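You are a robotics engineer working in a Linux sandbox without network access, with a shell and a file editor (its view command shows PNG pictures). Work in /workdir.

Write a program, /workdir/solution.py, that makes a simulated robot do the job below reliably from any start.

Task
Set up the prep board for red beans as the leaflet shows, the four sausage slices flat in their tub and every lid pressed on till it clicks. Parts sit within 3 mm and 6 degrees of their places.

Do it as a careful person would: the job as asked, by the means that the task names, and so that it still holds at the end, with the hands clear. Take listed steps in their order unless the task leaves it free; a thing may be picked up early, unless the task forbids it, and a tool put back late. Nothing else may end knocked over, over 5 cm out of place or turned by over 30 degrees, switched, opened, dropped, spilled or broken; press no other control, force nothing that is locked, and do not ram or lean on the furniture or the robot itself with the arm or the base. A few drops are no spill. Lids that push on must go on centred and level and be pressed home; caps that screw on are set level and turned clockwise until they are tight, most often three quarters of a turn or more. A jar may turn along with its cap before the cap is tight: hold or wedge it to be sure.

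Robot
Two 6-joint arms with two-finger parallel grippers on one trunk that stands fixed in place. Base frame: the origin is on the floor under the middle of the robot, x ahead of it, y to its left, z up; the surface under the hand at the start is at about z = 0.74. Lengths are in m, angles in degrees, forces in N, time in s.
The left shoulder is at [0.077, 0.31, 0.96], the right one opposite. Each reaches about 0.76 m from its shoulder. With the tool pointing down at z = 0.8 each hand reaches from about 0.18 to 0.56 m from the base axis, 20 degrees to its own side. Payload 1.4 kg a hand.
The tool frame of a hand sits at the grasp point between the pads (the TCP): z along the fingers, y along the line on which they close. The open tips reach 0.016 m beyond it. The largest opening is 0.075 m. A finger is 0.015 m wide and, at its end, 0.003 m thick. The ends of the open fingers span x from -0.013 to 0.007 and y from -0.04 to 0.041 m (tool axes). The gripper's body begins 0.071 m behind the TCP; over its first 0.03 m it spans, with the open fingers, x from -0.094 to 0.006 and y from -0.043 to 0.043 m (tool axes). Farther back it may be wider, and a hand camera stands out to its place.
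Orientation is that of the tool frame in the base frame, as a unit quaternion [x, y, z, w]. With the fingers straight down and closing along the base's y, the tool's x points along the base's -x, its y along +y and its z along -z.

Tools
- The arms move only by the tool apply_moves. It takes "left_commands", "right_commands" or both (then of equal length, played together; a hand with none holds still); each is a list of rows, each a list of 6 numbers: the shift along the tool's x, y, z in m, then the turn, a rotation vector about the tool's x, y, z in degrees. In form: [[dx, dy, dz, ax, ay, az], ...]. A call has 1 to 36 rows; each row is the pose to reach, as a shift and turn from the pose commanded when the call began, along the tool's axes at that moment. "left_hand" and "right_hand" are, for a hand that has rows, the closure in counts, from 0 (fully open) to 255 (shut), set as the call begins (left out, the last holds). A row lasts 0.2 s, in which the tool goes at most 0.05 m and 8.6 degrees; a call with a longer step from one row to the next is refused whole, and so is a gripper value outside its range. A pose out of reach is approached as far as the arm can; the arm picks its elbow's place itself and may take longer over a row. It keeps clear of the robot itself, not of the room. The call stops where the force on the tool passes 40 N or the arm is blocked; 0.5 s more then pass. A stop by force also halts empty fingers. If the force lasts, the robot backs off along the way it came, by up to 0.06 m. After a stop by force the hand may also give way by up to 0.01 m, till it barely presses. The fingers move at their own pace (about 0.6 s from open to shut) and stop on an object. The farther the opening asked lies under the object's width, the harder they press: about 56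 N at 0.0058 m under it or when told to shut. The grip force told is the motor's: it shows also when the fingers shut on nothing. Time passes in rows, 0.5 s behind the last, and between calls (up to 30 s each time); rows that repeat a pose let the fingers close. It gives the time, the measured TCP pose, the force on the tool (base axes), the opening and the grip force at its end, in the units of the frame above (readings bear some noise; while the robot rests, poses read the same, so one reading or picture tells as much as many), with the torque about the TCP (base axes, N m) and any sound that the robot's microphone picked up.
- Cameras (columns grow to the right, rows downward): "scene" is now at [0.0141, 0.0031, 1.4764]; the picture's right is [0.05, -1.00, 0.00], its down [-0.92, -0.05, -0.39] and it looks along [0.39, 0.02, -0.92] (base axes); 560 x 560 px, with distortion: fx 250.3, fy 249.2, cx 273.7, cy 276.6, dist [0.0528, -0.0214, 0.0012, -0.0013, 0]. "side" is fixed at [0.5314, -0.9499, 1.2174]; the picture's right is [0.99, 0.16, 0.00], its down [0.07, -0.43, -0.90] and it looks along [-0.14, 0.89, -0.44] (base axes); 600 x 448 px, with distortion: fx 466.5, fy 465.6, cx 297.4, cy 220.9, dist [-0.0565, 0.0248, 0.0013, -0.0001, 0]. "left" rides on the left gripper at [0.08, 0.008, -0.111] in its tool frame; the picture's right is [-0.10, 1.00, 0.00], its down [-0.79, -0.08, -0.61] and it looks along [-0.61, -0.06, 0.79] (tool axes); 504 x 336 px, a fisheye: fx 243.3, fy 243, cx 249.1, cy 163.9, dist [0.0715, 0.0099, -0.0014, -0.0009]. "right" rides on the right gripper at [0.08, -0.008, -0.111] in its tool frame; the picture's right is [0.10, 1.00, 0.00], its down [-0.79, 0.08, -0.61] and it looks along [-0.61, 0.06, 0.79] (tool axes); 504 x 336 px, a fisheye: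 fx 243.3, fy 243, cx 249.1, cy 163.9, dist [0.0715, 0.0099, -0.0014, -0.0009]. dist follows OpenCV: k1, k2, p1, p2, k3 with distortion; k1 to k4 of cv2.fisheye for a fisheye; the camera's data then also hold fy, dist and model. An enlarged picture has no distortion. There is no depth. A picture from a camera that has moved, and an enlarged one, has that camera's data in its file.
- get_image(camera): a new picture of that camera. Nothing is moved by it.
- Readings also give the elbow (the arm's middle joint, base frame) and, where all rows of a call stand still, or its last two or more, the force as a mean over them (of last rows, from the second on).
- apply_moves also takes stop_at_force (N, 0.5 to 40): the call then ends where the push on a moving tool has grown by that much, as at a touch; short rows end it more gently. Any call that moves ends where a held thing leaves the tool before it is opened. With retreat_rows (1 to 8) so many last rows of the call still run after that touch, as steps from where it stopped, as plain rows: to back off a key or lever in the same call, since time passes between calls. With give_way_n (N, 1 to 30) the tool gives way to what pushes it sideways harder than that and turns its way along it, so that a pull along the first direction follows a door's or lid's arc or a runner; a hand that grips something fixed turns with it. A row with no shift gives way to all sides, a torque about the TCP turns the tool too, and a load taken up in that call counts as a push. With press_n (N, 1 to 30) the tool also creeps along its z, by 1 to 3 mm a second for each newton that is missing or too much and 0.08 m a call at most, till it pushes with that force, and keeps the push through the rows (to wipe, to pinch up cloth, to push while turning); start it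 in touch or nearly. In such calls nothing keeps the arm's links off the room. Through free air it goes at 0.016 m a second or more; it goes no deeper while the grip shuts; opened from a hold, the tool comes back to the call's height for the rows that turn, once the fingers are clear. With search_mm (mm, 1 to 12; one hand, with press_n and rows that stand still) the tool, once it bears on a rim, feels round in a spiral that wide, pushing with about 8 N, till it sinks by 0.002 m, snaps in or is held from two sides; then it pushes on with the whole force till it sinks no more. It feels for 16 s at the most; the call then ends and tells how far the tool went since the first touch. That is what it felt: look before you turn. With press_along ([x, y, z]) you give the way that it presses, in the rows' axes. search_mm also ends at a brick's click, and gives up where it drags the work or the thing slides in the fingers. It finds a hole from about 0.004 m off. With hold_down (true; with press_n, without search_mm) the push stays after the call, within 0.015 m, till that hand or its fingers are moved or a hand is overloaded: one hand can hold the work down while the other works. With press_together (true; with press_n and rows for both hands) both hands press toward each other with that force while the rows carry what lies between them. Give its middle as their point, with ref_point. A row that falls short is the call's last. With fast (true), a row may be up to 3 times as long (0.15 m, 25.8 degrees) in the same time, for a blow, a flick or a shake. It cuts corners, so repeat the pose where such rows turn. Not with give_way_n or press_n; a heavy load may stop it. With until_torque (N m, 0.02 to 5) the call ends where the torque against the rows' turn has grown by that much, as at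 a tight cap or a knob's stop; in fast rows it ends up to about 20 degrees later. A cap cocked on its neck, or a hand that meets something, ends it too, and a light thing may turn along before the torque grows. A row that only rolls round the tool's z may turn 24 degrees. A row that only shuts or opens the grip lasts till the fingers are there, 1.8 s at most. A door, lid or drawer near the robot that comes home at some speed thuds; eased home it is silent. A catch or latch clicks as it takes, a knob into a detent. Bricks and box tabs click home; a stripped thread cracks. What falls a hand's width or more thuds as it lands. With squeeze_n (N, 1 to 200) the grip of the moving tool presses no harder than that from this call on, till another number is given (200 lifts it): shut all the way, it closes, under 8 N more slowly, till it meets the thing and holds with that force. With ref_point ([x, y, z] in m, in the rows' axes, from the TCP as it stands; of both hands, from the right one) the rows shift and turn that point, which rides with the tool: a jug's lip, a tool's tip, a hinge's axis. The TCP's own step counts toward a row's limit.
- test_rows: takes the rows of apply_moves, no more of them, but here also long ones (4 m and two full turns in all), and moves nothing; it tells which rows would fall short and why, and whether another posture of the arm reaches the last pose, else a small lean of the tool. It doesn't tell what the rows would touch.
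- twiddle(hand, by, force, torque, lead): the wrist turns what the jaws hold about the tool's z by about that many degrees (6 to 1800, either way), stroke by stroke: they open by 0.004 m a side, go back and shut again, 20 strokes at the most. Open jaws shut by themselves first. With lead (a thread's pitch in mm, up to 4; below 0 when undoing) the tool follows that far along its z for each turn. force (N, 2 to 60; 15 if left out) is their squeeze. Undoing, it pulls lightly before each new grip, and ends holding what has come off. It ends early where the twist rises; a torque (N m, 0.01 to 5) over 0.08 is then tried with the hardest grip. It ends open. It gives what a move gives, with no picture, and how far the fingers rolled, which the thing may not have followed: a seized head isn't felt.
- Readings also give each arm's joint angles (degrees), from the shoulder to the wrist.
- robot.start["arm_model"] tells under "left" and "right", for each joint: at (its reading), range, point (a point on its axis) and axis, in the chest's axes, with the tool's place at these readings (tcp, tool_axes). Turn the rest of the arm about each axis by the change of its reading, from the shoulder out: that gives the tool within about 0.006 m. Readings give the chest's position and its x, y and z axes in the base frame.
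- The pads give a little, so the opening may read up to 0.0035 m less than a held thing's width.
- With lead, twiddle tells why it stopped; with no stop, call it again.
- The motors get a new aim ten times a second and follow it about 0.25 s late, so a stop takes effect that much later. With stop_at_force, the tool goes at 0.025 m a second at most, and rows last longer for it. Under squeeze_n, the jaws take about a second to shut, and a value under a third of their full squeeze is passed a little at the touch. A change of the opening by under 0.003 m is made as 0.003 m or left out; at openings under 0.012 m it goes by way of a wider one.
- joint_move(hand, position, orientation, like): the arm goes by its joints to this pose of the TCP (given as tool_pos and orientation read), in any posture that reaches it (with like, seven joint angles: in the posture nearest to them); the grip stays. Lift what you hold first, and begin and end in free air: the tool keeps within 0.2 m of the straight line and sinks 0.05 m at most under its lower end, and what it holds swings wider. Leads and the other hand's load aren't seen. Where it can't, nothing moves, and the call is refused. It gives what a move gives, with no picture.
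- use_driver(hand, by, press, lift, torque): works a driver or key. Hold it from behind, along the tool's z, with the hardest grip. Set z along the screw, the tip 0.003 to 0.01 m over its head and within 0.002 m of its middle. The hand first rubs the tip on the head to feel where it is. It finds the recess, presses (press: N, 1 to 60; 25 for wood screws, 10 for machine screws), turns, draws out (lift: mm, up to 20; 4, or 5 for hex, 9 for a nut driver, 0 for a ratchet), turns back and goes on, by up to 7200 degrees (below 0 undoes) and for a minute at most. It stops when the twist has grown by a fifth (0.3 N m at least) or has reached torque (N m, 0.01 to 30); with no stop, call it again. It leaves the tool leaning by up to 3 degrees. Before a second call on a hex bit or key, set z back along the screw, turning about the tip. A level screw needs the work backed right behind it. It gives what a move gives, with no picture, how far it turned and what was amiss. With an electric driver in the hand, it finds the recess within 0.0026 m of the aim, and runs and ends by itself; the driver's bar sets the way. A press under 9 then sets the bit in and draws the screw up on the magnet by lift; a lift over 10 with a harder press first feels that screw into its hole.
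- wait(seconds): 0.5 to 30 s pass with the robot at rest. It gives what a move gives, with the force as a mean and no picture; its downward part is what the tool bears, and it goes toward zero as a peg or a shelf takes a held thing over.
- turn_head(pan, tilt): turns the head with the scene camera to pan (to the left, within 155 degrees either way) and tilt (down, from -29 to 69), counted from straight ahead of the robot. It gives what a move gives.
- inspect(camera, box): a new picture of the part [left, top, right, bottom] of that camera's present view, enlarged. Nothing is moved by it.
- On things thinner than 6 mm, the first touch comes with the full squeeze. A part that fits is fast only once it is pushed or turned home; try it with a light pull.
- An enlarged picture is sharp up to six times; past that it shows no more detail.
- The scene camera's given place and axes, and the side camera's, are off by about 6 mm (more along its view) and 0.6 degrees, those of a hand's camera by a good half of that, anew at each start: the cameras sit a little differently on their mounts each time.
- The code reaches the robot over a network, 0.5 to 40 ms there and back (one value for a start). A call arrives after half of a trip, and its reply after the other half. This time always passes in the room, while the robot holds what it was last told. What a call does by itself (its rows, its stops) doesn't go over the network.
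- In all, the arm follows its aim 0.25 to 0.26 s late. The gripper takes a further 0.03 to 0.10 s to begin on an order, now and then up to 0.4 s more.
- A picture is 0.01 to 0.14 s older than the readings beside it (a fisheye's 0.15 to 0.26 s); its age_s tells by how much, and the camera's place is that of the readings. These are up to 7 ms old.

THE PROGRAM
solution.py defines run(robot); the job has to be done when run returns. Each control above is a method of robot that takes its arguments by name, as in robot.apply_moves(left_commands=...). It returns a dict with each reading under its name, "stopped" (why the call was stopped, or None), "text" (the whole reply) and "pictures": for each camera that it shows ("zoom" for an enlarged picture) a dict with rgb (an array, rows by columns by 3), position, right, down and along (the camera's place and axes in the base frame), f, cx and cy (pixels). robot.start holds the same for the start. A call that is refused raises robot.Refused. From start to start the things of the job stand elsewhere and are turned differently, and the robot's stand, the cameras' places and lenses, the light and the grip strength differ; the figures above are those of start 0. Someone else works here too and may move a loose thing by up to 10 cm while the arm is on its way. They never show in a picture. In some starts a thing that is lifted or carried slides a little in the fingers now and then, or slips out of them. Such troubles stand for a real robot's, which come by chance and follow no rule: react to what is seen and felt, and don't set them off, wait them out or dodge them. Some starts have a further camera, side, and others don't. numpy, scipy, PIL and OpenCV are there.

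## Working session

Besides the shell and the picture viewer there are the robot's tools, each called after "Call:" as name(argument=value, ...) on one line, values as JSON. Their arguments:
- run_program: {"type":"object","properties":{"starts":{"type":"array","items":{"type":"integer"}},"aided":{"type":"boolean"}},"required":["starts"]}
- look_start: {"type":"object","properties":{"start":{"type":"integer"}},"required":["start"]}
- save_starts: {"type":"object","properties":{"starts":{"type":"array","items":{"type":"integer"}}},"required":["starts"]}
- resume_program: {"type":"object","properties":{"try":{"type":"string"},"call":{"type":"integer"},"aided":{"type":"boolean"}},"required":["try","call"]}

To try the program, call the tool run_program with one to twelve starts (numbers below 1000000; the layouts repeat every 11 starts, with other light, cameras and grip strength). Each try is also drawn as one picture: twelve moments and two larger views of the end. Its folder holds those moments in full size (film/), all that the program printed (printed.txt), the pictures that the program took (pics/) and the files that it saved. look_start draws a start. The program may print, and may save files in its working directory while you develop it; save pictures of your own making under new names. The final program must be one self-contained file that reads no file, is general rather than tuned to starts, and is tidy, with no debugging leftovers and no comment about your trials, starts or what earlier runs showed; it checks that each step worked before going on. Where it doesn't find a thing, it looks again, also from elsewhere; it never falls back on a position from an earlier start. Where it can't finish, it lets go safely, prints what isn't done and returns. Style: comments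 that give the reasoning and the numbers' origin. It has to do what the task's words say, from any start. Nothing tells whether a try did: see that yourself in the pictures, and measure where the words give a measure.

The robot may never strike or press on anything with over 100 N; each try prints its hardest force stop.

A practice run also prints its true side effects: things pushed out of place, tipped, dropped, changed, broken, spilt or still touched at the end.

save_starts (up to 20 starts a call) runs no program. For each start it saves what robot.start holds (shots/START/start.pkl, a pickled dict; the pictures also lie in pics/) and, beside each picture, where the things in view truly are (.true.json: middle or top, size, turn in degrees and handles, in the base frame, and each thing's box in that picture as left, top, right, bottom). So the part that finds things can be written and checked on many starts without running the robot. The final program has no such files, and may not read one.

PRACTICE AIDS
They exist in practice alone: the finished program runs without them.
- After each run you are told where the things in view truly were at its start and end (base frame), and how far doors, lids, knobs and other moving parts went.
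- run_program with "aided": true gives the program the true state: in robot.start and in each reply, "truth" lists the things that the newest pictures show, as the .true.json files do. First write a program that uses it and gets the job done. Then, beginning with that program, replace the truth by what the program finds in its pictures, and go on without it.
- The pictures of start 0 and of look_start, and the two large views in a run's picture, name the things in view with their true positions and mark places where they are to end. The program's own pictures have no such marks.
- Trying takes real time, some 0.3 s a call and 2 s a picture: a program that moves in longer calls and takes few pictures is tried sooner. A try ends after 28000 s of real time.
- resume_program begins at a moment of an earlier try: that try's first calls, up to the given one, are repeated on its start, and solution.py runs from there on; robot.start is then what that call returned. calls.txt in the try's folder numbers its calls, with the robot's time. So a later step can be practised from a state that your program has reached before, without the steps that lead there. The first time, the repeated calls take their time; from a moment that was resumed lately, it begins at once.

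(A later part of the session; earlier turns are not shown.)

```bash
cd /workdir; cat src/s1_*.py src/s2_*.py
```

```text
import collections
import copy
import functools
import itertools
import math

import cv2
import numpy as np
from scipy.spatial.transform import Rotation

# ---------------------------------------------------------------------------
# Geometry
# ---------------------------------------------------------------------------

DEG = math.pi / 180
UP = np.array([0.0, 0.0, 1.0])
TABLE_Z = 0.74


def rot_x(a):
    c, s = math.cos(a), math.sin(a)
    return np.array([[1, 0, 0], [0, c, -s], [0, s, c]])


def rot_y(a):
    c, s = math.cos(a), math.sin(a)
    return np.array([[c, 0, s], [0, 1, 0], [-s, 0, c]])


def rot_z(a):
    c, s = math.cos(a), math.sin(a)
    return np.array([[c, -s, 0], [s, c, 0], [0, 0, 1]])


def rot(vector):
    return cv2.Rodrigues(np.asarray(vector, float))[0]


def rotvec(matrix):
    return Rotation.from_matrix(matrix).as_rotvec()


def norm(v):
    return np.linalg.norm(v, axis=-1)


def unit(v):
    return v / (norm(v)[..., None] + 1e-12)


def wrap(angle):
    return (angle + math.pi) % (2 * math.pi) - math.pi


def swing(a, b):
    """The shortest rotation that turns the unit vector a into b."""
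    axis = np.cross(a, b)
    return rot(unit(axis) * math.atan2(norm(axis), a @ b))


class Pose:
    """A frame: its origin p and its axes, the columns of R."""

    def __init__(self, p=(0, 0, 0), R=None):
        self.p = np.array(p, float)
        self.R = np.eye(3) if R is None else np.array(R, float)

    def __matmul__(self, other):
        return Pose(self.p + self.R @ other.p, self.R @ other.R)

    def inverse(self):
        return Pose(-self.R.T @ self.p, self.R.T)

    def world(self, points):
        return np.asarray(points) @ self.R.T + self.p

    def local(self, points):
        return (np.asarray(points) - self.p) @ self.R

    def shifted(self, shift):
        return Pose(self.p + shift, self.R)

    def nudged(self, step):
        """Shifted by step[:3] and turned about its origin by step[3:], in the outer axes."""
        return Pose(self.p + step[:3], rot(step[3:]) @ self.R)

    def step_to(self, other):
        return np.r_[other.p - self.p, rotvec(other.R @ self.R.T)]

    def toward(self, other, share):
        return self.nudged(self.step_to(other) * share)

    @property
    def lean(self):
        """The angle between its z axis and the vertical."""
        return math.acos(min(1.0, max(-1.0, self.R[2, 2])))


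# ---------------------------------------------------------------------------
# Pictures
# ---------------------------------------------------------------------------

# A tone is a log colour on three axes: brightness, red against green, yellow
# against blue. Exposure and colour cast cancel in the difference of two tones.
TONE_AXES = np.array([[0.3, 0.3, 0.3], [0.71, -0.71, 0], [0.41, 0.41, -0.82]], np.float32)
# Each surface's tone less the table's, on top and on an upright side, as measured in pictures.
TONES = {name: np.array(pair) for name, pair in {
    'table': ((0, 0, 0), (0, 0, 0)),
    'wood': ((0.13, 0.16, 0.44), (-0.6, 0.17, 0.45)),
    'recess': ((-0.1, 0.2, 0.49), (-0.55, 0.25, 0.6)),
    'red': ((-0.5, 0.95, 0.65), (-0.9, 0.9, 0.6)),
    'green': ((-0.55, -0.55, 0.33), (-1.0, -0.47, 0.25)),
    'yellow': ((-0.07, 0.12, 1.2), (-0.48, 0.17, 1.0)),
    'white': ((0.42, 0.04, 0.07), (0.05, 0.03, 0.07)),
    'orange': ((-0.36, 0.55, 1.12), (-0.66, 0.5, 0.85)),
    'black': ((-0.93, 0.02, 0.01), (-1.0, 0.07, 0.13)),
    'brown': ((-0.43, 0.28, 0.57), (-0.75, 0.18, 0.45)),
    'meat': ((0.17, 0.21, 0.19), (-0.85, 0.45, 0.4)),
}.items()}
DARKER = np.array([-0.6, 0, 0])


def tone(rgb):
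    return np.log(rgb + 12) @ TONE_AXES.T


class View:
    """One picture with its lens and the pose of its camera."""

    def __init__(self, picture, pose=None):
        self.rgb = np.ascontiguousarray(picture['rgb'])
        self.size = np.array(self.rgb.shape[1::-1])
        self.focal = np.array([picture['f'], picture.get('fy', picture['f'])])
        self.centre = np.array([picture['cx'], picture['cy']])
        self.model = picture.get('model')
        self.dist = picture.get('dist')
        axes = np.array([picture['right'], picture['down'], picture['along']]).T
        self.stated = Pose(picture['position'], Rotation.from_matrix(axes).as_matrix())
        self.pose = pose or self.stated
        self.smooth = cv2.GaussianBlur(self.rgb.astype(np.float32), (0, 0), 0.7)
        self.tones = tone(self.smooth)
        self.usable = np.ones(self.rgb.shape[:2], np.float32)

    def project(self, points):
        c = self.pose.local(points)
        if self.model == 'fisheye':
            r = norm(c[..., :2]) + 1e-12
            t = np.arctan2(r, c[..., 2])
            bent = t * (1 + sum(k * t ** (2 * i + 2) for i, k in enumerate(self.dist)))
            xy = c[..., :2] * (np.where(t < 1.5, bent, 3.0) / r)[..., None]
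        else:
            xy = c[..., :2] / np.maximum(c[..., 2:], 1e-3)
            if self.model == 'radial':
                k1, k2, p1, p2, k3 = self.dist
                x, y = xy[..., 0], xy[..., 1]
                r2 = np.minimum(x * x + y * y, 2.5)
                gain = 1 + k1 * r2 + k2 * r2 ** 2 + k3 * r2 ** 3
                xy = np.stack([x * gain + 2 * p1 * x * y + p2 * (r2 + 2 * x * x),
                               y * gain + p1 * (r2 + 2 * y * y) + 2 * p2 * x * y], -1)
        return xy * self.focal + self.centre

    def on_plane(self, pixels, z):
        """Where the rays through pixels of an undistorted picture meet the height z."""
        xy = (np.asarray(pixels, float) - self.centre) / self.focal
        rays = np.concatenate([xy, np.ones_like(xy[..., :1])], -1) @ self.pose.R.T
        return self.pose.p + rays * ((z - self.pose.p[2]) / np.minimum(rays[..., 2:], -1e-3))

    def sample(self, image, pixels):
        """Values of an image of this picture's size at pixels; zero outside of it."""
        flat = np.clip(pixels, -1e4, 1e4).reshape(-1, 2).astype(np.float32)
        count = len(flat)
        # cv2.remap takes its points as rows of limited length.
        grid = np.zeros((count // 1024 + 1, 1024, 2), np.float32)
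        grid.reshape(-1, 2)[:count] = flat
        values = cv2.remap(image, grid, None, cv2.INTER_LINEAR, borderValue=0)
        return values.reshape(-1, *image.shape[2:])[:count].reshape(
            *pixels.shape[:-1], *image.shape[2:])

    def hide(self, points, margin):
        """Leaves the convex hull of these points, and margin pixels round it, unused."""
        pixels = np.clip(self.project(points), -3000, 3000).astype(np.int32)
        hull = cv2.convexHull(pixels)
        cv2.fillConvexPoly(self.usable, hull, 0)
        cv2.polylines(self.usable, [hull], True, 0, max(1, int(2 * margin)))


# ---------------------------------------------------------------------------
# The things and their outlines
# ---------------------------------------------------------------------------

class Edges:
    """Points on outlines, each with its tangent, its outward normal and the
    tones on its inner and outer side (NaN: whatever lies behind)."""

    def __init__(self, points, tangents, normals, inner, outer=None):
        shape = np.shape(points)
        self.points = np.array(points, float)
        self.tangents = np.broadcast_to(tangents, shape).astype(float)
        self.normals = np.broadcast_to(normals, shape).astype(float)
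        self.inner = np.broadcast_to(inner, shape).astype(float)
        self.outer = np.broadcast_to(np.nan if outer is None else outer, shape).astype(float)

    def fields(self):
        return self.points, self.tangents, self.normals, self.inner, self.outer

    def __getitem__(self, keep):
        return Edges(*(f[keep] for f in self.fields()))

    def placed(self, pose):
        return Edges(pose.world(self.points), self.tangents @ pose.R.T,
                     self.normals @ pose.R.T, self.inner, self.outer)

    @staticmethod
    def join(parts):
        return Edges(*(np.concatenate(f) for f in zip(*(p.fields() for p in parts))))


def ring(count):
    """Unit radials and tangents round the z axis."""
    a = (np.arange(count) + 0.5) * 2 * math.pi / count
    radial = np.c_[np.cos(a), np.sin(a), np.zeros(count)]
    return radial, np.cross(UP, radial)


def line(a, b, count, trim=0.06):
    share = np.linspace(trim, 1 - trim, count)[:, None]
    return np.asarray(a) * (1 - share) + np.asarray(b) * share


def slab(origin, direction, low, high):
    """The stretch of origin + t * direction that lies between low and high."""
    direction = np.where(np.abs(direction) < 1e-12, 1e-12, direction)
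    a, b = (low - origin) / direction, (high - origin) / direction
    return np.minimum(a, b), np.maximum(a, b)


# Radius, height and the radius of the rounded edges, measured in enlarged pictures.
SHAPES = {
    'tub': (0.027, 0.060, 0.001), 'jar': (0.018, 0.056, 0.001),
    'lid': (0.030, 0.014, 0.0018), 'slice': (0.019, 0.012, 0.0012),
    'plate': (0.075, 0.010, 0.0),
}
TUB_BORE = 0.0243
PLATE_FLOOR = 0.004
# How far a lid reaches down over its tub's rim, lying loose and pressed home.
LID_RESTING, LID_HOME = 0.0055, 0.008


class Part:
    """A round thing. Its pose is that of the middle of its underside."""

    def __init__(self, kind, colour, pose):
        self.kind, self.colour, self.pose = kind, colour, pose
        self.radius, self.height, self.rounding = SHAPES[kind]
        self.top_tone, self.side_tone = TONES[colour]
        self.doubt = None

    def __str__(self):
        return 'sausage slice' if self.kind == 'slice' else f'{self.colour} {self.kind}'

    @property
    def top(self):
        return self.pose.world([0, 0, self.height])

    @property
    def middle(self):
        return self.pose.world([0, 0, self.height / 2])

    def hull(self, grow=0.0):
        radial = ring(20)[0] * (self.radius + grow)
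        return self.pose.world(np.r_[radial - grow * UP, radial + (self.height + grow) * UP])

    def crossing(self, starts, directions, grow=0.0):
        """Where the lines starts + t * directions enter and leave it."""
        o, d = self.pose.local(starts), directions @ self.pose.R
        a = (d[:, :2] ** 2).sum(1) + 1e-12
        b = (o[:, :2] * d[:, :2]).sum(1)
        disc = b * b - a * ((o[:, :2] ** 2).sum(1) - (self.radius + grow) ** 2)
        root = np.sqrt(np.maximum(disc, 0))
        low, high = slab(o[:, 2], d[:, 2], -grow, self.height + grow)
        enter, leave = np.maximum((-b - root) / a, low), np.minimum((-b + root) / a, high)
        return enter, np.where(disc > 0, leave, enter - 1)

    def edges(self, eye):
        e = self.pose.local(eye)
        radial, tangent = ring(48)
        if self.kind == 'plate':
            return Edges(radial * self.radius + UP * self.height, tangent, radial, self.top_tone).placed(self.pose)
        facing = radial @ e > self.radius
        parts = []
        for z, outward in ((self.height, 1), (0.0, -1)):
            # A rounded edge is a torus: its outline lies beside its core,
            # square to the line of sight.
            core = radial * (self.radius - self.rounding) + UP * (z - outward * self.rounding)
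            normal = unit(np.cross(tangent, e - core))
            normal *= np.sign(((radial + outward * UP) * normal).sum(1))[:, None]
            end_seen = outward * (e[2] - z) > 0
            top_seen = end_seen and outward > 0
            parts.append(Edges(core + normal * self.rounding, tangent, normal,
                               self.top_tone if top_seen else self.side_tone)[facing != end_seen])
        reach = norm(e[:2])
        if reach > self.radius * 1.05:
            for sign in (1, -1):
                side = rot_z(math.atan2(e[1], e[0]) + sign * math.acos(self.radius / reach))[:, 0]
                foot = side * self.radius
                parts.append(Edges(line(foot, foot + UP * self.height, int(self.height / 0.004), 0.15),
                                   UP, side, self.side_tone))
        if e[2] > self.height + 0.01:
            if self.kind == 'tub':
                parts.append(Edges(radial * TUB_BORE + UP * self.height, tangent, radial,
                                   self.top_tone + DARKER, self.top_tone)[radial @ unit(e * (1, 1, 0)) > -0.5])
            if self.kind in ('slice', 'lid'):
                parts.append(Edges(radial * (self.radius - self.rounding) + UP * self.height,
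                                   tangent, radial, self.top_tone, self.side_tone)[facing])
        return Edges.join(parts).placed(self.pose)


class Board:
    """The prep board. Its pose is that of the middle of its top face; x runs
    along its rows as the leaflet reads, y from the jars' row to the tubs'.
    The measures come from a rectified picture of it."""

    kind = 'board'
    HALF = np.array([0.165, 0.082])
    THICKNESS = 0.022
    DEPTH = 0.014
    CHAMFER = 0.0015
    COLUMNS = (-0.12, -0.04, 0.04, 0.12)
    # Each row: its y, its recesses' radius, the y of its colour dots, the leaflet's colours.
    ROWS = {'tub': (0.042, 0.0278, -0.002, ('yellow', 'green', 'white', 'red')),
            'jar': (-0.036, 0.0188, -0.069, ('orange', 'black', 'yellow', 'brown'))}
    DOT_OFFSET, DOT_RADIUS = -0.0295, 0.006

    def __init__(self, pose):
        self.pose = pose
        self.top_tone, self.side_tone = TONES['wood']
        self.doubt = on_table(0.002, 0.3 * DEG)

    def __str__(self):
        return 'prep board'

    def seat(self, part):
        """The middle of the floor of the part's recess."""
        y, _, _, colours = self.ROWS[part.kind]
        return self.pose.world([self.COLUMNS[colours.index(part.colour)], y, -self.DEPTH])

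    def crossing(self, starts, directions, grow=0.0):
        low, high = slab(self.pose.local(starts), directions @ self.pose.R,
                         np.r_[-self.HALF, -self.THICKNESS] - grow, np.r_[self.HALF, 0] + grow)
        return low.max(1), high.min(1)

    def edges(self, eye):
        e = self.pose.local(eye)
        parts = []
        corners = [np.r_[self.HALF * s, 0] for s in ((1, 1), (-1, 1), (-1, -1), (1, -1))]
        for a, b in zip(corners, corners[1:] + corners[:1]):
            along = unit(b - a)
            out = np.cross(along, UP)
            points = line(a, b, int(norm(b - a) / 0.006), 0.02)
            side_shown = (e - a) @ out / e[2]
            if side_shown < -0.03:
                parts.append(Edges(points, along, out, self.top_tone))
            elif side_shown > 0.15:
                parts.append(Edges(points, along, out, self.top_tone, self.side_tone))
                parts.append(Edges(points[::2] - UP * self.THICKNESS, along, out, self.side_tone))
        radial, tangent = ring(32)
        dot_radial, dot_tangent = ring(10)
        for y, radius, dot_y, colours in self.ROWS.values():
            for x, colour in zip(self.COLUMNS, colours):
                centre = np.array([x, y, 0])
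                bore = centre + radial * radius - UP * self.CHAMFER
                slope = ((e - bore) * radial).sum(1) / e[2]
                parts.append(Edges(bore, tangent, radial, TONES['recess'][1],
                                   self.top_tone)[slope < -0.15])
                # On the near side the chamfer's lower edge is the outline up to
                # a view of 45 degrees, then its upper edge.
                near = np.where(slope[:, None] > 1, bore + (radial + UP) * self.CHAMFER, bore)
                parts.append(Edges(near, tangent, radial, TONES['recess'][0],
                                   self.top_tone)[slope > 0.15])
                dot = np.array([x + self.DOT_OFFSET, dot_y, 0]) + dot_radial * self.DOT_RADIUS
                parts.append(Edges(dot, dot_tangent, dot_radial, TONES[colour][0], self.top_tone))
        return Edges.join(parts).placed(self.pose)


def visible_edges(thing, others, eye):
    """The thing's outline without what the others hide, and with what lies behind it."""
    edges = thing.edges(eye)
    to_eye = unit(eye - edges.points)
    keep = np.ones(len(to_eye), bool)
    behind = np.zeros((len(keep), 3))
    nearest = np.full(len(keep), -np.inf)
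    for other in others:
        if other is thing:
            continue
        # A thing that stands on another is not hidden by it, hence the shrunk board.
        enter, leave = other.crossing(edges.points, to_eye, -0.001 if other.kind == 'board' else 0.001)
        hit = leave > enter
        keep &= ~(hit & (leave > 0.003))
        backdrop = hit & (leave > nearest)
        behind[backdrop] = other.top_tone
        nearest[backdrop] = leave[backdrop]
    edges.outer = np.where(np.isnan(edges.outer), behind, edges.outer)
    return edges[keep]


# ---------------------------------------------------------------------------
# Fitting outlines to a picture
# ---------------------------------------------------------------------------

class Trace:
    """The outlines of some things as a view should show them."""

    def __init__(self, view, things, others):
        self.view = view
        parts = [visible_edges(t, others, view.pose.p) for t in things]
        edges = Edges.join(parts)
        owner = np.concatenate([np.full(len(p.points), i) for i, p in enumerate(parts)])
        self.expected = np.bincount(owner, minlength=len(things))
        pixels = view.project(edges.points)
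        shown = ((pixels > -15) & (pixels < view.size + 15)).all(1)
        edges, self.owner, self.pixels = edges[shown], owner[shown], pixels[shown]
        self.points = edges.points
        moved = np.stack([view.project(self.points + 1e-4 * axis) for axis in np.eye(3)], -1)
        jacobian = (moved - self.pixels[..., None]) / 1e-4
        along = unit(np.einsum('nij,nj->ni', jacobian, edges.tangents))
        across = along[:, ::-1] * [1, -1]
        outward = np.einsum('ni,nij,nj->n', across, jacobian, edges.normals)
        self.across = across * np.where(outward < 0, -1, 1)[:, None]
        # How far an edge moves across itself in the picture as its point moves in space.
        self.gain = np.einsum('ni,nij->nj', self.across, jacobian)
        # Shadows change the brightness only, so where the hue differs, it counts for little.
        contrast = edges.inner - edges.outer
        self.weights = np.ones_like(contrast)
        self.weights[:, 0] = np.interp(norm(contrast[:, 1:]), (0.2, 0.5), (1.0, 0.3))
        contrast = contrast * self.weights
        # Where both sides are much alike, shading decides which is the brighter.
        self.either_way = norm(contrast) < 0.2
        self.direction = np.where(self.either_way[:, None], (1.0, 0, 0), unit(contrast))
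        self.contrast = np.clip(norm(contrast), 0.25, 0.6)

    def best_shift(self, reach):
        """The shift of all outlines, within reach pixels, that lays them best on the picture."""
        view = self.view
        step = max(1.0, reach / 12)
        tones = cv2.GaussianBlur(view.tones, (0, 0), 0.7 * step)
        grid = np.arange(-12, 13) * reach / 12
        shifts = np.stack(np.meshgrid(grid, grid), -1).reshape(-1, 2)
        pick = slice(None, None, len(self.pixels) // 400 + 1)
        at = self.pixels[pick] + shifts[:, None]
        gap = self.across[pick] * (1.2 * step + 1)
        change = (view.sample(tones, at - gap) - view.sample(tones, at + gap)) * self.weights[pick]
        usable = view.sample(view.usable, at - gap) * view.sample(view.usable, at + gap) > 0.99
        response = (change * self.direction[pick]).sum(-1)
        stray = norm(change - response[..., None] * self.direction[pick])
        response = np.where(self.either_way[pick], 0.7 * np.abs(response), response)
        score = np.clip((response - 0.5 * stray) / self.contrast[pick], 0, 1)
        total = np.where(usable, score, 0.15).sum(1) * (1 - 0.1 * (norm(shifts) / reach) ** 2)
        return shifts[np.argmax(total)]

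    def measure(self, reach):
        """For each point: how far out the picture's edge lies (pixels), how
        clear that edge is (0 to 1), and whether the point is in view at all."""
        view = self.view
        pitch, half = 0.5, 3
        count = int(reach / pitch) + 2 * half
        offsets = np.arange(-count, count + 1) * pitch
        at = self.pixels[:, None] + offsets[:, None] * self.across[:, None]
        usable = view.sample(view.usable, at) > 0.99
        usable = usable[:, :-2 * half] & usable[:, 2 * half:]
        tones, colours = view.sample(view.tones, at), view.sample(view.smooth, at)
        change = (tones[:, :-2 * half] - tones[:, 2 * half:]) * self.weights[:, None]
        offsets = offsets[half:-half]
        response = np.einsum('nkc,nc->nk', change, self.direction)
        stray = norm(change - response[..., None] * self.direction[:, None])
        response = np.where(self.either_way[:, None], np.abs(response), response)
        response = np.maximum(response - 0.3 * stray, 0) * usable / self.contrast[:, None]
        liking = np.sqrt(response) * np.exp(-0.5 * (offsets / (1.2 * reach)) ** 2)
        peak = (response[:, 1:-1] >= response[:, :-2]) & (response[:, 1:-1] >= response[:, 2:])
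        liking[:, 1:-1] *= peak
        best = np.argmax(liking[:, half:-half], 1) + half
        rows = np.arange(len(best))
        # The edge is found in log colour, but placed in plain colour, where blur doesn't shift it.
        window = best[:, None] + np.arange(-half, half + 1)
        slope = (colours[:, :-2 * half] - colours[:, 2 * half:])[rows[:, None], window]
        strength = np.einsum('nkc,nc->nk', slope, unit(slope[:, half]))
        strength = np.maximum(strength - 0.65 * strength.max(1, keepdims=True), 0) + 1e-9
        found = (strength * offsets[window]).sum(1) / strength.sum(1)
        clear = np.clip((response[rows, best] - 0.1) / 0.35, 0, 1) * (liking[rows, best] > 0)
        clear *= usable[rows[:, None], window].all(1)
        return found, clear, usable[:, len(offsets) // 2]


def spread(shift, turn):
    """A pose's covariance from its standard deviations along and about the base axes."""
    sigmas = np.r_[np.broadcast_to(shift, 3), np.broadcast_to(turn, 3)]
    return np.diag(np.maximum(sigmas, 1e-6) ** 2)


def on_table(shift, yaw=0.0):
    return spread((shift, shift, 0), (0, 0, yaw))


FIXED = spread(0, 0)


class Fit:
    """Moves the view's camera and the things till their outlines lie on the picture.

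    doubts gives the covariance of each thing's pose, camera_doubt that of the
    camera's. They start up to reach (an angle) from where they belong. Afterwards
    support tells for each thing the share of its outline in view that lies on an
    edge, and seen the share of it that is in view."""

    def __init__(self, view, doubts, others, camera_doubt=FIXED, reach=1.5 * DEG):
        self.view, self.things, self.others = view, list(doubts), others
        self.movers = [view] + self.things
        self.priors = [m.pose for m in self.movers]
        self.stiffness = [np.linalg.inv(d) for d in [camera_doubt] + list(doubts.values())]
        pixels = reach * view.focal[0]
        if pixels > 7:
            trace = self.trace()
            if len(trace.pixels):
                found = trace.across @ trace.best_shift(pixels)
                self.solve(trace, found, np.ones(len(found)), 20.0)
        for window in (max(6.0, 0.4 * pixels), max(4.0, 0.2 * pixels), 3.0, 2.0, 2.0):
            trace = self.trace()
            found, clear, in_view = trace.measure(window)
            left = self.solve(trace, found, clear, 0.3 * window)
        count = len(self.things)
        on_edge = np.bincount(trace.owner, (clear > 0.2) & (np.abs(left) < 1.2), count)
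        shown = np.bincount(trace.owner, in_view, count)
        self.support = dict(zip(self.things, on_edge / np.maximum(shown, 8)))
        self.seen = dict(zip(self.things, shown / np.maximum(trace.expected, 1)))
        self.points_on_edge = int(on_edge.sum())
        self.overall = on_edge.sum() / max(shown.sum(), 1)

    def trace(self):
        return Trace(self.view, self.things, self.others)

    def solve(self, trace, found, clear, tolerance):
        """One robust Gauss-Newton step; returns what is left of each edge's offset."""
        size = 6 * len(self.movers)
        jacobian = np.zeros((len(found), size))
        stiffness, pull = np.zeros((size, size)), np.zeros(size)
        for i, mover in enumerate(self.movers):
            rows, sign = (slice(None), -1) if i == 0 else (trace.owner == i - 1, 1)
            block = slice(6 * i, 6 * i + 6)
            gain = sign * trace.gain[rows]
            jacobian[rows, block] = np.c_[gain, np.cross(trace.points[rows] - mover.pose.p, gain)]
            stiffness[block, block] = self.stiffness[i]
            pull[block] = self.stiffness[i] @ mover.pose.step_to(self.priors[i])
        left = found
        for scale in (2.0, 1.4, 1.0, 1.0):
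            # Neighbouring points err together, so each counts as if a whole pixel uncertain.
            weighted = jacobian.T * (clear / (1 + (left / (scale * tolerance)) ** 2))
            information = weighted @ jacobian + stiffness
            step = np.linalg.solve(information, weighted @ found + pull)
            left = found - jacobian @ step
        for i, mover in enumerate(self.movers):
            mover.pose = mover.pose.nudged(step[6 * i:6 * i + 6])
        covariance = np.linalg.inv(information)
        self.doubt = {m: covariance[6 * i:6 * i + 6, 6 * i:6 * i + 6]
                      for i, m in enumerate(self.movers)}
        return left
```

```bash
cd /workdir; cat src/s3_*.py src/s4_*.py
```

```text
# ---------------------------------------------------------------------------
# The arms' build
# ---------------------------------------------------------------------------

SIDES = {'left': 1, 'right': -1}
# Link lengths from robot.start['arm_model'], turned back to the upright pose.
SHOULDER_OFFSET, UPPER_ARM, FOREARM, WRIST = 0.02, 0.264, np.array([-0.06, 0, 0.245]), 0.074
TOOL = np.array([0.044, 0, 0.1663])
# The joints' ranges less 2 degrees, in angles in which both arms are alike.
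# The elbow is straight at 14 degrees; short of 24 it would be hard to steer.
JOINT_LOW = np.array([-146, -86, 24, -86, -86, -116]) * DEG
JOINT_HIGH = np.array([146, 116, 173, 86, 86, 116]) * DEG
JOINT_SPARE = np.array([2, 2, 6, 2, 2, 2]) * DEG
JOINT_AXES = (2, 1, 1, 1, 0, 2)
# N m per rad, from how far each joint yielded while the tool pressed on something.
JOINT_STIFFNESS = np.array([400, 400, 350, 22, 18, 10])
FULL_OPENING = 0.075
TIP = 0.016  # the fingertips reach that far beyond the TCP


def arm_base(side):
    return np.array([0.06, 0.3 * SIDES[side], 0.96])


def arm_frames(side, q):
    """The frames of the six links, each at its joint, and the tool's."""
    steps = (((SHOULDER_OFFSET, 0, 0), rot_y), ((0, 0, UPPER_ARM), rot_y), (FOREARM, rot_y),
             ((0, 0, WRIST), rot_x), ((0, 0, 0), rot_z))
    frames = [Pose(arm_base(side), rot_z(q[0]))]
    for (offset, turn), angle in zip(steps, q[1:]):
        frames.append(frames[-1] @ Pose(offset, turn(angle)))
    return frames + [frames[-1] @ Pose(TOOL)]


def solve_arm(side, tool):
    """The joint angles (elbow up) that give this tool pose; if it is too far, the elbow is straight."""
    wrist = tool.p - tool.R @ TOOL - arm_base(side)
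    heading = math.atan2(wrist[1], wrist[0])
    m = rot_z(-heading) @ tool.R
    pitch = math.atan2(m[0, 2], m[2, 2]) % (2 * math.pi)
    out = math.hypot(wrist[0], wrist[1]) - SHOULDER_OFFSET - WRIST * math.sin(pitch)
    up = wrist[2] - WRIST * math.cos(pitch)
    forearm = math.hypot(FOREARM[0], FOREARM[2])
    cosine = (out * out + up * up - UPPER_ARM ** 2 - forearm ** 2) / (2 * UPPER_ARM * forearm)
    cosine = max(-1.0, min(1.0, cosine))
    bend = math.acos(cosine)
    shoulder = math.atan2(out, up) - math.atan2(forearm * math.sin(bend), UPPER_ARM + forearm * cosine)
    elbow = bend + math.atan2(-FOREARM[0], FOREARM[2])
    return np.array([heading, shoulder, elbow, pitch - shoulder - elbow,
                     -math.asin(max(-1.0, min(1.0, m[1, 2]))), math.atan2(m[1, 0], m[1, 1])])


def tool_axes(heading, tilt):
    """Fingers down and closing level, then tipped by tilt toward heading, away from the camera."""
    return rot_z(heading) @ rot_y(math.pi - tilt)


@functools.cache
def camera_mount(side):
    """The hand camera's nominal pose in the tool frame."""
    s = SIDES[side]
    axes = np.array([[-0.0974 * s, 0.9952, 0], [-0.7871, -0.077 * s, -0.612],
                     [-0.6091, -0.0596 * s, 0.7908]]).T
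    return Pose((0.0803, 0.008 * s, -0.111), Rotation.from_matrix(axes).as_matrix())


# A finger as two convex pieces, by corners (x, thickness, z) in the tool frame.
FINGER_PIECES = (
    ((0.007, 0.003, TIP), (-0.008, 0.003, TIP), (-0.05, 0.012, -0.024),
     (-0.05, 0.021, -0.07), (0.007, 0.021, -0.07), (0.007, 0.021, -0.055)),
    ((-0.05, 0.012, -0.024), (-0.097, 0.021, -0.04), (-0.097, 0.021, -0.056), (-0.05, 0.021, -0.07)),
)


def hide_gripper(view, tool, opening, margin):
    """Masks the hand in its own camera's picture."""
    pieces = [[(x, y, z) for x in (0.009, -0.095) for y in (-0.045, 0.045) for z in (-0.062, -0.09)]]
    for sign in (1, -1):
        for piece in FINGER_PIECES:
            pieces.append([(x, sign * (opening / 2 + dy), z)
                           for x, thickness, z in piece for dy in (0, thickness)])
    for piece in pieces:
        view.hide(tool.world(piece), margin * view.focal[0])


class Fingers:
    """The fingers' outline as their own camera sees it, measured in its pictures:
    the inner face's far edge (x, z) and the front face's outer edge (thickness, z)."""

    kind = 'fingers'
    INNER = ((0.007, 0.0161), (-0.0042, 0.0161), (-0.015, 0.0043), (-0.025, -0.0106))
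    OUTER = ((0.0025, 0.016), (0.00715, -0.0105), (0.0128, -0.024))
    TONE = (-1.1, 0, 0)

    def __init__(self, opening):
        self.pose, self.opening = Pose(), opening

    def edges(self, eye):
        parts = []
        for sign in (1, -1):
            inner = [np.array([x, sign * self.opening / 2, z]) for x, z in self.INNER]
            outer = [np.array([0.007, sign * (self.opening / 2 + t), z]) for t, z in self.OUTER]
            for corners, outward in ((inner, (-0.3, 0, 1)), (outer, (0, sign, 0))):
                for a, b in zip(corners, corners[1:]):
                    parts.append(Edges(line(a, b, 10, 0.12), unit(b - a), outward, self.TONE))
        return Edges.join(parts).placed(self.pose)


def weight_torques(frames):
    """About what torque (N m) the arm's weight puts on its second to fifth joint."""
    masses = ((1.2, (frames[1].p + frames[2].p) / 2), (1.0, (frames[2].p + frames[3].p) / 2),
              (0.45, frames[4].p), (1.0, frames[5].world([0.003, 0, 0.055])))
    torques = []
    for joint, axis in ((1, 1), (2, 1), (3, 1), (4, 0)):
        lever = sum(mass * (centre - frames[joint].p) for mass, centre in masses[joint - 1:])
        torques.append(9.81 * (lever[0] * frames[joint].R[1, axis] - lever[1] * frames[joint].R[0, axis]))
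    return np.array(torques)


class Calibration:
    """Where an arm's hand truly is when it is read at some pose.

    A Kalman filter learns it from the hand camera's views of the things. Its state:
    six joint offsets, four joints' flex under weight (rad per N m), the shift and
    tilt of the arm's base, and a rest that holds only near the last view."""

    OFFSET, FLEX, BASE, REST = slice(0, 6), slice(6, 10), slice(10, 15), slice(15, 21)
    SIGMAS = np.r_[[2.5 * DEG] * 6, 0.001, 0.002, 0.01, 0.01, [0.008] * 3, [0.5 * DEG] * 2,
                   [0.0015] * 3, [0.3 * DEG] * 3]

    def __init__(self, side):
        self.side = side
        self.state = np.zeros(len(self.SIGMAS))
        self.doubt = np.diag(self.SIGMAS ** 2)
        self.last_view = Pose()

    def nearness(self, tool):
        step = self.last_view.step_to(tool)
        return math.exp(-(norm(step[:3]) / 0.25) ** 2 - (norm(step[3:]) / (60 * DEG)) ** 2)

    def joint_errors(self, q, state):
        return state[self.OFFSET] + np.r_[0, state[self.FLEX] * weight_torques(arm_frames(self.side, q)), 0]

    def base_error(self, state):
        base = Pose(arm_base(self.side))
        return base.nudged(np.r_[state[self.BASE], 0]) @ base.inverse()

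    def true_pose(self, reading, state=None):
        state = self.state if state is None else state
        q = solve_arm(self.side, reading)
        tool = self.base_error(state) @ arm_frames(self.side, q + self.joint_errors(q, state))[-1]
        return tool.nudged(state[self.REST] * self.nearness(tool))

    def joints_for(self, tool):
        """The joint readings at which the hand truly is at this pose."""
        bare = tool.nudged(-self.state[self.REST] * self.nearness(tool))
        q = solve_arm(self.side, self.base_error(self.state).inverse() @ bare)
        return q - self.joint_errors(q, self.state), q

    def reaching(self, tool, slack=0.0):
        """The same, or None if the pose is out of reach. A slack of 1 takes the joints to their very ends."""
        read, true = self.joints_for(tool)
        low, high = JOINT_LOW - slack * JOINT_SPARE, JOINT_HIGH + slack * JOINT_SPARE
        return read if (read > low).all() and (read < high).all() and true[2] > low[2] - 3 * DEG else None

    def expect(self, reading, mount):
        """The camera's pose and its covariance for a new view."""
        tool = self.true_pose(reading)
        # Some of the rest is renewed at every view, since repeated views err alike.
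        keep = np.ones(len(self.state))
        keep[self.REST] = min(self.nearness(tool), 0.85)
        self.state[self.REST] *= self.nearness(tool)
        self.doubt = self.doubt * np.outer(keep, keep) + np.diag((1 - keep ** 2) * self.SIGMAS ** 2)
        self.last_view = tool
        self.expected = self.true_pose(reading) @ mount
        self.jacobian = np.array([self.expected.step_to(self.true_pose(reading, self.state + step) @ mount)
                                  for step in 1e-5 * np.eye(len(self.state))]).T / 1e-5
        return self.expected, self.jacobian @ self.doubt @ self.jacobian.T

    def learn(self, reading, mount, camera, camera_doubt):
        """Takes over the pose and covariance that a fit has made of the expected ones."""
        before = self.jacobian @ self.doubt @ self.jacobian.T
        gain = self.doubt @ self.jacobian.T @ np.linalg.inv(before)
        for _ in range(3):
            self.state += gain @ (self.true_pose(reading) @ mount).step_to(camera)
            self.last_view = self.true_pose(reading)
        self.doubt = self.doubt + gain @ (camera_doubt - before) @ gain.T


# ---------------------------------------------------------------------------
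# Finding things from the head
# ---------------------------------------------------------------------------

# What is searched: all of the table that the arms could reach.
SEARCH_X, SEARCH_Y = (0.19, 0.88), (-0.80, 0.78)


def stitch(pictures):
    """One view from several enlargements of the same picture, which differ only in scale and shift."""
    focal = max(p['f'] for p in pictures)
    spans = [(np.array([[0, 0], p['rgb'].shape[1::-1]]) - (p['cx'], p['cy'])) * focal / p['f']
             for p in pictures]
    low, high = np.floor(np.min(spans, (0, 1))), np.ceil(np.max(spans, (0, 1)))
    size = tuple((high - low).astype(int))
    rgb, filled = np.zeros((size[1], size[0], 3), np.uint8), np.zeros(size[::-1], np.uint8)
    for p in pictures:
        k = focal / p['f']
        warp = np.array([[k, 0, -low[0] - k * p['cx']], [0, k, -low[1] - k * p['cy']]])
        inside = cv2.warpAffine(np.ones(p['rgb'].shape[:2], np.float32), warp, size) > 0.99
        rgb[inside] = cv2.warpAffine(p['rgb'], warp, size, flags=cv2.INTER_CUBIC,
                                     borderMode=cv2.BORDER_REPLICATE)[inside]
        filled[inside] = 1
    view = View(dict(pictures[0], rgb=rgb, f=focal, cx=-low[0], cy=-low[1]))
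    view.usable = cv2.erode(filled, np.ones((5, 5))).astype(np.float32)
    return view


def table_grid(step, z, xs=SEARCH_X, ys=SEARCH_Y):
    x, y = np.meshgrid(np.arange(*xs, step), np.arange(*ys, step), indexing='ij')
    return np.stack([x, y, np.full_like(x, z)], -1)


def table_tone(view):
    """Most of the space before the robot is bare table."""
    pixels = view.project(table_grid(0.015, TABLE_Z, (0.25, 0.7), (-0.4, 0.4))).reshape(-1, 2)
    return np.median(view.sample(view.tones, pixels[view.sample(view.usable, pixels) > 0.99]), 0)


def likeness(tones, model):
    """How well tones (less the table's) pass for the model's, from 0 to 1."""
    difference = tones - model
    hue_slack = 0.07 + 0.2 * norm(np.asarray(model)[..., 1:])
    return np.exp(-0.5 * ((difference[..., 0] / 0.3) ** 2 + (norm(difference[..., 1:]) / hue_slack) ** 2))


def match_patch(view, z, weight, patch, headings):
    """The pose at the height z where a patch best covers the pixels that weight marks.

    patch(x, y) tells where it wants them (1) and where not (-1)."""
    step = 0.004
    grid = table_grid(step, z)
    image = view.sample(weight.astype(np.float32), view.project(grid))
    x, y = np.meshgrid(*[np.arange(-62, 63) * step] * 2, indexing='ij')
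    best, pose = -np.inf, None
    for heading in headings:
        c, s = math.cos(heading), math.sin(heading)
        wanted = patch(c * x + s * y, c * y - s * x)
        kernel = (wanted > 0) / (wanted > 0).sum() - (wanted < 0) / (wanted < 0).sum()
        score = cv2.filter2D(image, -1, kernel, borderType=cv2.BORDER_CONSTANT)
        if score.max() > best:
            best = score.max()
            pose = Pose(grid[np.unravel_index(score.argmax(), score.shape)], rot_z(heading))
    return pose, best


def find_board(view, table, others=()):
    """The wooden rectangle of the board's size; its recesses tell which way round it lies."""
    def patch(x, y):
        beyond = np.maximum(np.abs(x) - Board.HALF[0], np.abs(y) - Board.HALF[1])
        return np.where(beyond < 0, 1, np.where(beyond < 0.025, -1, 0))

    wood = likeness(view.tones - table, TONES['wood'][0])
    pose, score = match_patch(view, TABLE_Z + Board.THICKNESS, wood, patch, np.arange(0, 180, 2) * DEG)
    found = []
    for turn in (0, math.pi):
        board = Board(pose @ Pose(R=rot_z(turn)))
        Fit(view, {board: on_table(0.01, 3 * DEG)}, others, reach=1 * DEG)
        found.append((Fit(view, {board: on_table(0.003, DEG)}, others, reach=0).support[board], board))
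    support, board = max(found, key=lambda pair: pair[0])
    return board if score > 0.2 and support > 0.45 else None


class Leaflet:
    """The standing leaflet. Its pose is that of the middle of its lower edge, x pointing behind it."""

    kind = 'leaflet'
    HALF_WIDTH, LENGTH, LEAN = 0.213, 0.30, 30 * DEG
    top_tone = TONES['white'][0]

    def __init__(self, pose):
        self.pose = pose
        self.sheet = pose @ Pose(R=rot_y(self.LEAN))

    def crossing(self, starts, directions, grow=0.0):
        low, high = slab(self.sheet.local(starts), directions @ self.sheet.R,
                         np.array([0.01, -self.HALF_WIDTH, 0]), np.array([0.012, self.HALF_WIDTH, self.LENGTH]))
        return low.max(1), high.min(1)

    def hide_in(self, view):
        view.hide(self.sheet.world([(0.003, y, z) for y in (-self.HALF_WIDTH, self.HALF_WIDTH)
                                    for z in (0, self.LENGTH)]), 0)


def find_leaflet(view, table):
    """A white band of the leaflet's width with bare table before and beside it."""
    def patch(x, y):
        beyond = np.maximum(-x, np.abs(y) - Leaflet.HALF_WIDTH)
        return np.where(x > 0.03, 0, np.where(beyond < 0, 1, np.where(beyond < 0.02, -1, 0)))

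    tones = view.tones - table
    white = np.clip(tones[..., 0] / 0.2, 0, 1) * (norm(tones[..., 1:]) < 0.22)
    pose, score = match_patch(view, TABLE_Z, white, patch, np.arange(-16, 17, 1) * DEG)
    return Leaflet(pose) if score > 0.35 else None


def find_wall(view):
    """The y of the wall on the left: the nearest long straight edge on that side of the table."""
    ys = np.arange(0.40, 0.90, 0.003)
    xs = np.linspace(0.25, 0.85, 60)
    strength = np.zeros(len(ys))
    for slope in np.arange(-0.06, 0.061, 0.015):
        y = ys[:, None] + slope * (xs - 0.5)
        points = np.stack([np.broadcast_to(xs, y.shape), y, np.full_like(y, TABLE_Z)], -1)
        inner, outer = (view.sample(view.tones, view.project(points + (0, dy, 0))) for dy in (-0.008, 0.008))
        strength = np.maximum(strength, norm(np.median(outer - inner, 1)))
    strong = strength > max(0.06, 0.6 * strength.max())
    return ys[np.argmax(strong)] if strong.any() else ys[-1]


def colour_match(view, table, part, others):
    """How well the part's faces in the picture have its colours."""
    edges = visible_edges(part, others, view.pose.p)
    pixels = view.project(edges.points - 0.003 * edges.normals)
    if not len(pixels):
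        return 0.0
    tones = view.sample(view.tones, pixels) - table
    models = (part.top_tone, part.side_tone, part.side_tone + DARKER)[:3 if part.kind == 'tub' else 2]
    return np.mean(np.max([likeness(tones, m) for m in models], 0))


def find_parts(view, table, kind, colour, spots, others, count=1):
    """Up to count upright parts of a kind, the clearest first, each with a score from 0 to 1.

    Its outline is tried at all spots (places of its underside) and fitted at the best."""
    model = Part(kind, colour, Pose())
    # Its colour has to show on its top, or on the near side of an open tub.
    toward = unit((view.pose.p - spots) * (1, 1, 0))
    probe = spots + UP * model.height + (toward * model.radius - 0.01 * UP) * (kind == 'tub')
    pixels = view.project(probe)
    tones = view.sample(view.tones, pixels) - table
    keep = np.maximum(likeness(tones, model.top_tone), likeness(tones, model.side_tone)) > 0.2
    keep &= view.sample(view.usable, pixels) > 0.5
    spots, toward = spots[keep], toward[keep]
    if not len(spots):
        return []
    edges = model.edges(np.array([0.55, 0, 0.7]))[::3]
    sides = []
    for offset in (-0.002, 0.002):
        local = edges.points + offset * edges.normals
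        points = (spots[:, None] + toward[:, None] * local[:, :1]
                  + np.cross(UP, toward)[:, None] * local[:, 1:2] + UP * local[:, 2:])
        sides.append(view.sample(view.tones, view.project(points)) - table)
    inner = np.maximum(likeness(sides[0], edges.inner), likeness(sides[0], model.side_tone))
    score = (np.clip(norm(sides[0] - sides[1]) / 0.25, 0, 1) * inner).mean(1)
    found = []
    for _ in range(2 * count + 3):
        best = np.argmax(score)
        if score[best] < 0.15:
            break
        score[norm(spots - spots[best]) < 0.015] = 0
        part = Part(kind, colour, Pose(spots[best]))
        fit = Fit(view, {part: on_table(0.005)}, others, reach=0)
        if fit.seen[part] > 0.35:
            match = min(1.0, colour_match(view, table, part, others) / 0.55)
            found.append((fit.support[part] * match, part))
    chosen = []
    for quality, part in sorted(found, key=lambda pair: -pair[0]):
        if all(norm(part.pose.p - other.pose.p) > 1.7 * part.radius for _, other in chosen):
            chosen.append((quality, part))
    return chosen[:count]


def clash(a, b, eye):
    """Whether two candidates can't both be there: they overlap, or one would hide the other."""
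    if {a.kind, b.kind} == {'plate', 'slice'}:
        return False
    if norm((a.pose.p - b.pose.p)[:2]) < a.radius + b.radius - 0.008:
        return True
    for front, back in ((a, b), (b, a)):
        enter, leave = front.crossing(back.top[None], unit(eye - back.top)[None], -0.008 * (front.kind == 'slice'))
        if leave[0] > max(enter[0], 0):
            return True
    return False


class Scene:
    """What is known of the table: the things, each with its pose and the covariance of that."""

    def __init__(self):
        tubs, jars = Board.ROWS['tub'][3], Board.ROWS['jar'][3]
        self.tubs = [Part('tub', colour, None) for colour in tubs]
        self.lids = [Part('lid', colour, None) for colour in tubs]
        self.jars = [Part('jar', colour, None) for colour in jars]
        self.slices = [Part('slice', 'meat', None) for _ in range(4)]
        self.plate = Part('plate', 'white', None)
        self.board, self.leaflet, self.wall = None, None, 0.45
        self.placed, self.clicked = [], []

    @property
    def all_parts(self):
        return [self.plate] + self.tubs + self.jars + self.lids + self.slices

    @property
    def parts(self):
        return [part for part in self.all_parts if part.pose is not None]

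    @property
    def loose(self):
        """The job's parts that still lie about."""
        return [part for part in self.parts if part not in self.placed and part is not self.plate]

    @property
    def things(self):
        return [thing for thing in (self.board, self.leaflet) if thing] + self.parts

    def host(self, part):
        """The tub that a part belongs in or on, if any."""
        if part.kind == 'lid':
            return self.tubs[self.lids.index(part)]
        return self.tubs[-1] if part.kind == 'slice' else None

    def goal(self, part):
        """Where the part's foot is when the fingers let go of it for good."""
        host = self.host(part)
        return host.top - LID_RESTING * UP * (part.kind == 'lid') if host else self.board.seat(part)

    def is_done(self, part):
        return part in (self.clicked if part.kind == 'lid' else self.placed)

    def forget(self, part):
        """The part's place is no longer known."""
        part.pose = None
        for record in (self.placed, self.clicked):
            if part in record:
                record.remove(part)

    def review(self, view):
        """Checks in a view from the head that the things are still where they were."""
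        def shift_of(thing, doubt):
            before = thing.pose
            fit = Fit(view, {thing: doubt}, self.things, reach=0.8 * DEG)
            shift, thing.pose = norm(thing.pose.p - before.p), before
            return 0.0 if fit.seen[thing] < 0.25 else shift if fit.support[thing] > 0.35 else math.inf

        if self.leaflet:
            self.leaflet.hide_in(view)
        found = shift_of(self.board, on_table(0.006, DEG)) > 0.008 and find_board(view, table_tone(view))
        if found:
            motion = found.pose @ self.board.pose.inverse()
            for thing in [self.board] + self.placed:
                thing.pose = motion @ thing.pose
        for part in self.parts:
            # Of a closed tub only its lid shows well, and of what it holds nothing.
            covered = part in self.placed and (part.kind == 'slice' or part in map(self.host, set(self.lids) & set(self.placed)))
            if not covered and shift_of(part, on_table(0.006)) > 0.01:
                self.forget(part)

    def bare_table(self, points, margin=0.0):
        """Which points are clear of the board, the leaflet and the wall."""
        free = (np.abs(self.board.pose.local(points)[..., :2]) > Board.HALF + margin).any(-1)
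        if self.leaflet:
            local = self.leaflet.pose.local(points)
            free &= (local[..., 0] < -margin) | (np.abs(local[..., 1]) > Leaflet.HALF_WIDTH + margin)
        return free & (points[..., 1] < self.wall - margin)

    def search(self, view):
        """Looks for the parts whose place isn't known."""
        table = table_tone(view)
        if self.leaflet:
            self.leaflet.hide_in(view)
        spots = table_grid(0.003, TABLE_Z).reshape(-1, 3)
        spots = spots[self.bare_table(spots)]
        missing = [part for part in self.all_parts if part.pose is None]
        for colour in dict.fromkeys(part.colour for part in missing):
            wanted = [part for part in missing if part.colour == colour]
            if colour == 'meat' and self.plate.pose is not None:
                on_plate = norm((spots - self.plate.pose.p)[:, :2]) < self.plate.radius - 0.01
                places = spots + PLATE_FLOOR * UP * on_plate[:, None]
            else:
                places = spots
            options = {}
            for kind in {part.kind for part in wanted}:
                found = find_parts(view, table, kind, colour, places, self.things, 6 if kind == 'slice' else 3)
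                options[kind] = [(quality, part) for quality, part in found if quality > 0.35
                                 and not any(clash(part, other, view.pose.p) for other in self.parts)]
            # Things of one colour pass for each other, so they are chosen together.
            best, chosen = 0.0, ()
            for choice in itertools.product(*(options[part.kind] + [(0.0, None)] for part in wanted)):
                total = sum(quality for quality, _ in choice)
                there = [part for _, part in choice if part]
                if total > best and not any(clash(a, b, view.pose.p) for a, b in itertools.combinations(there, 2)):
                    best, chosen = total, choice
            for part, (_, found) in zip(wanted, chosen):
                if found:
                    # The head camera's errors bend the map, the more the farther from the board.
                    part.pose = found.pose
                    part.doubt = on_table(0.002 + 0.008 * norm(found.pose.p - self.board.pose.p))
```

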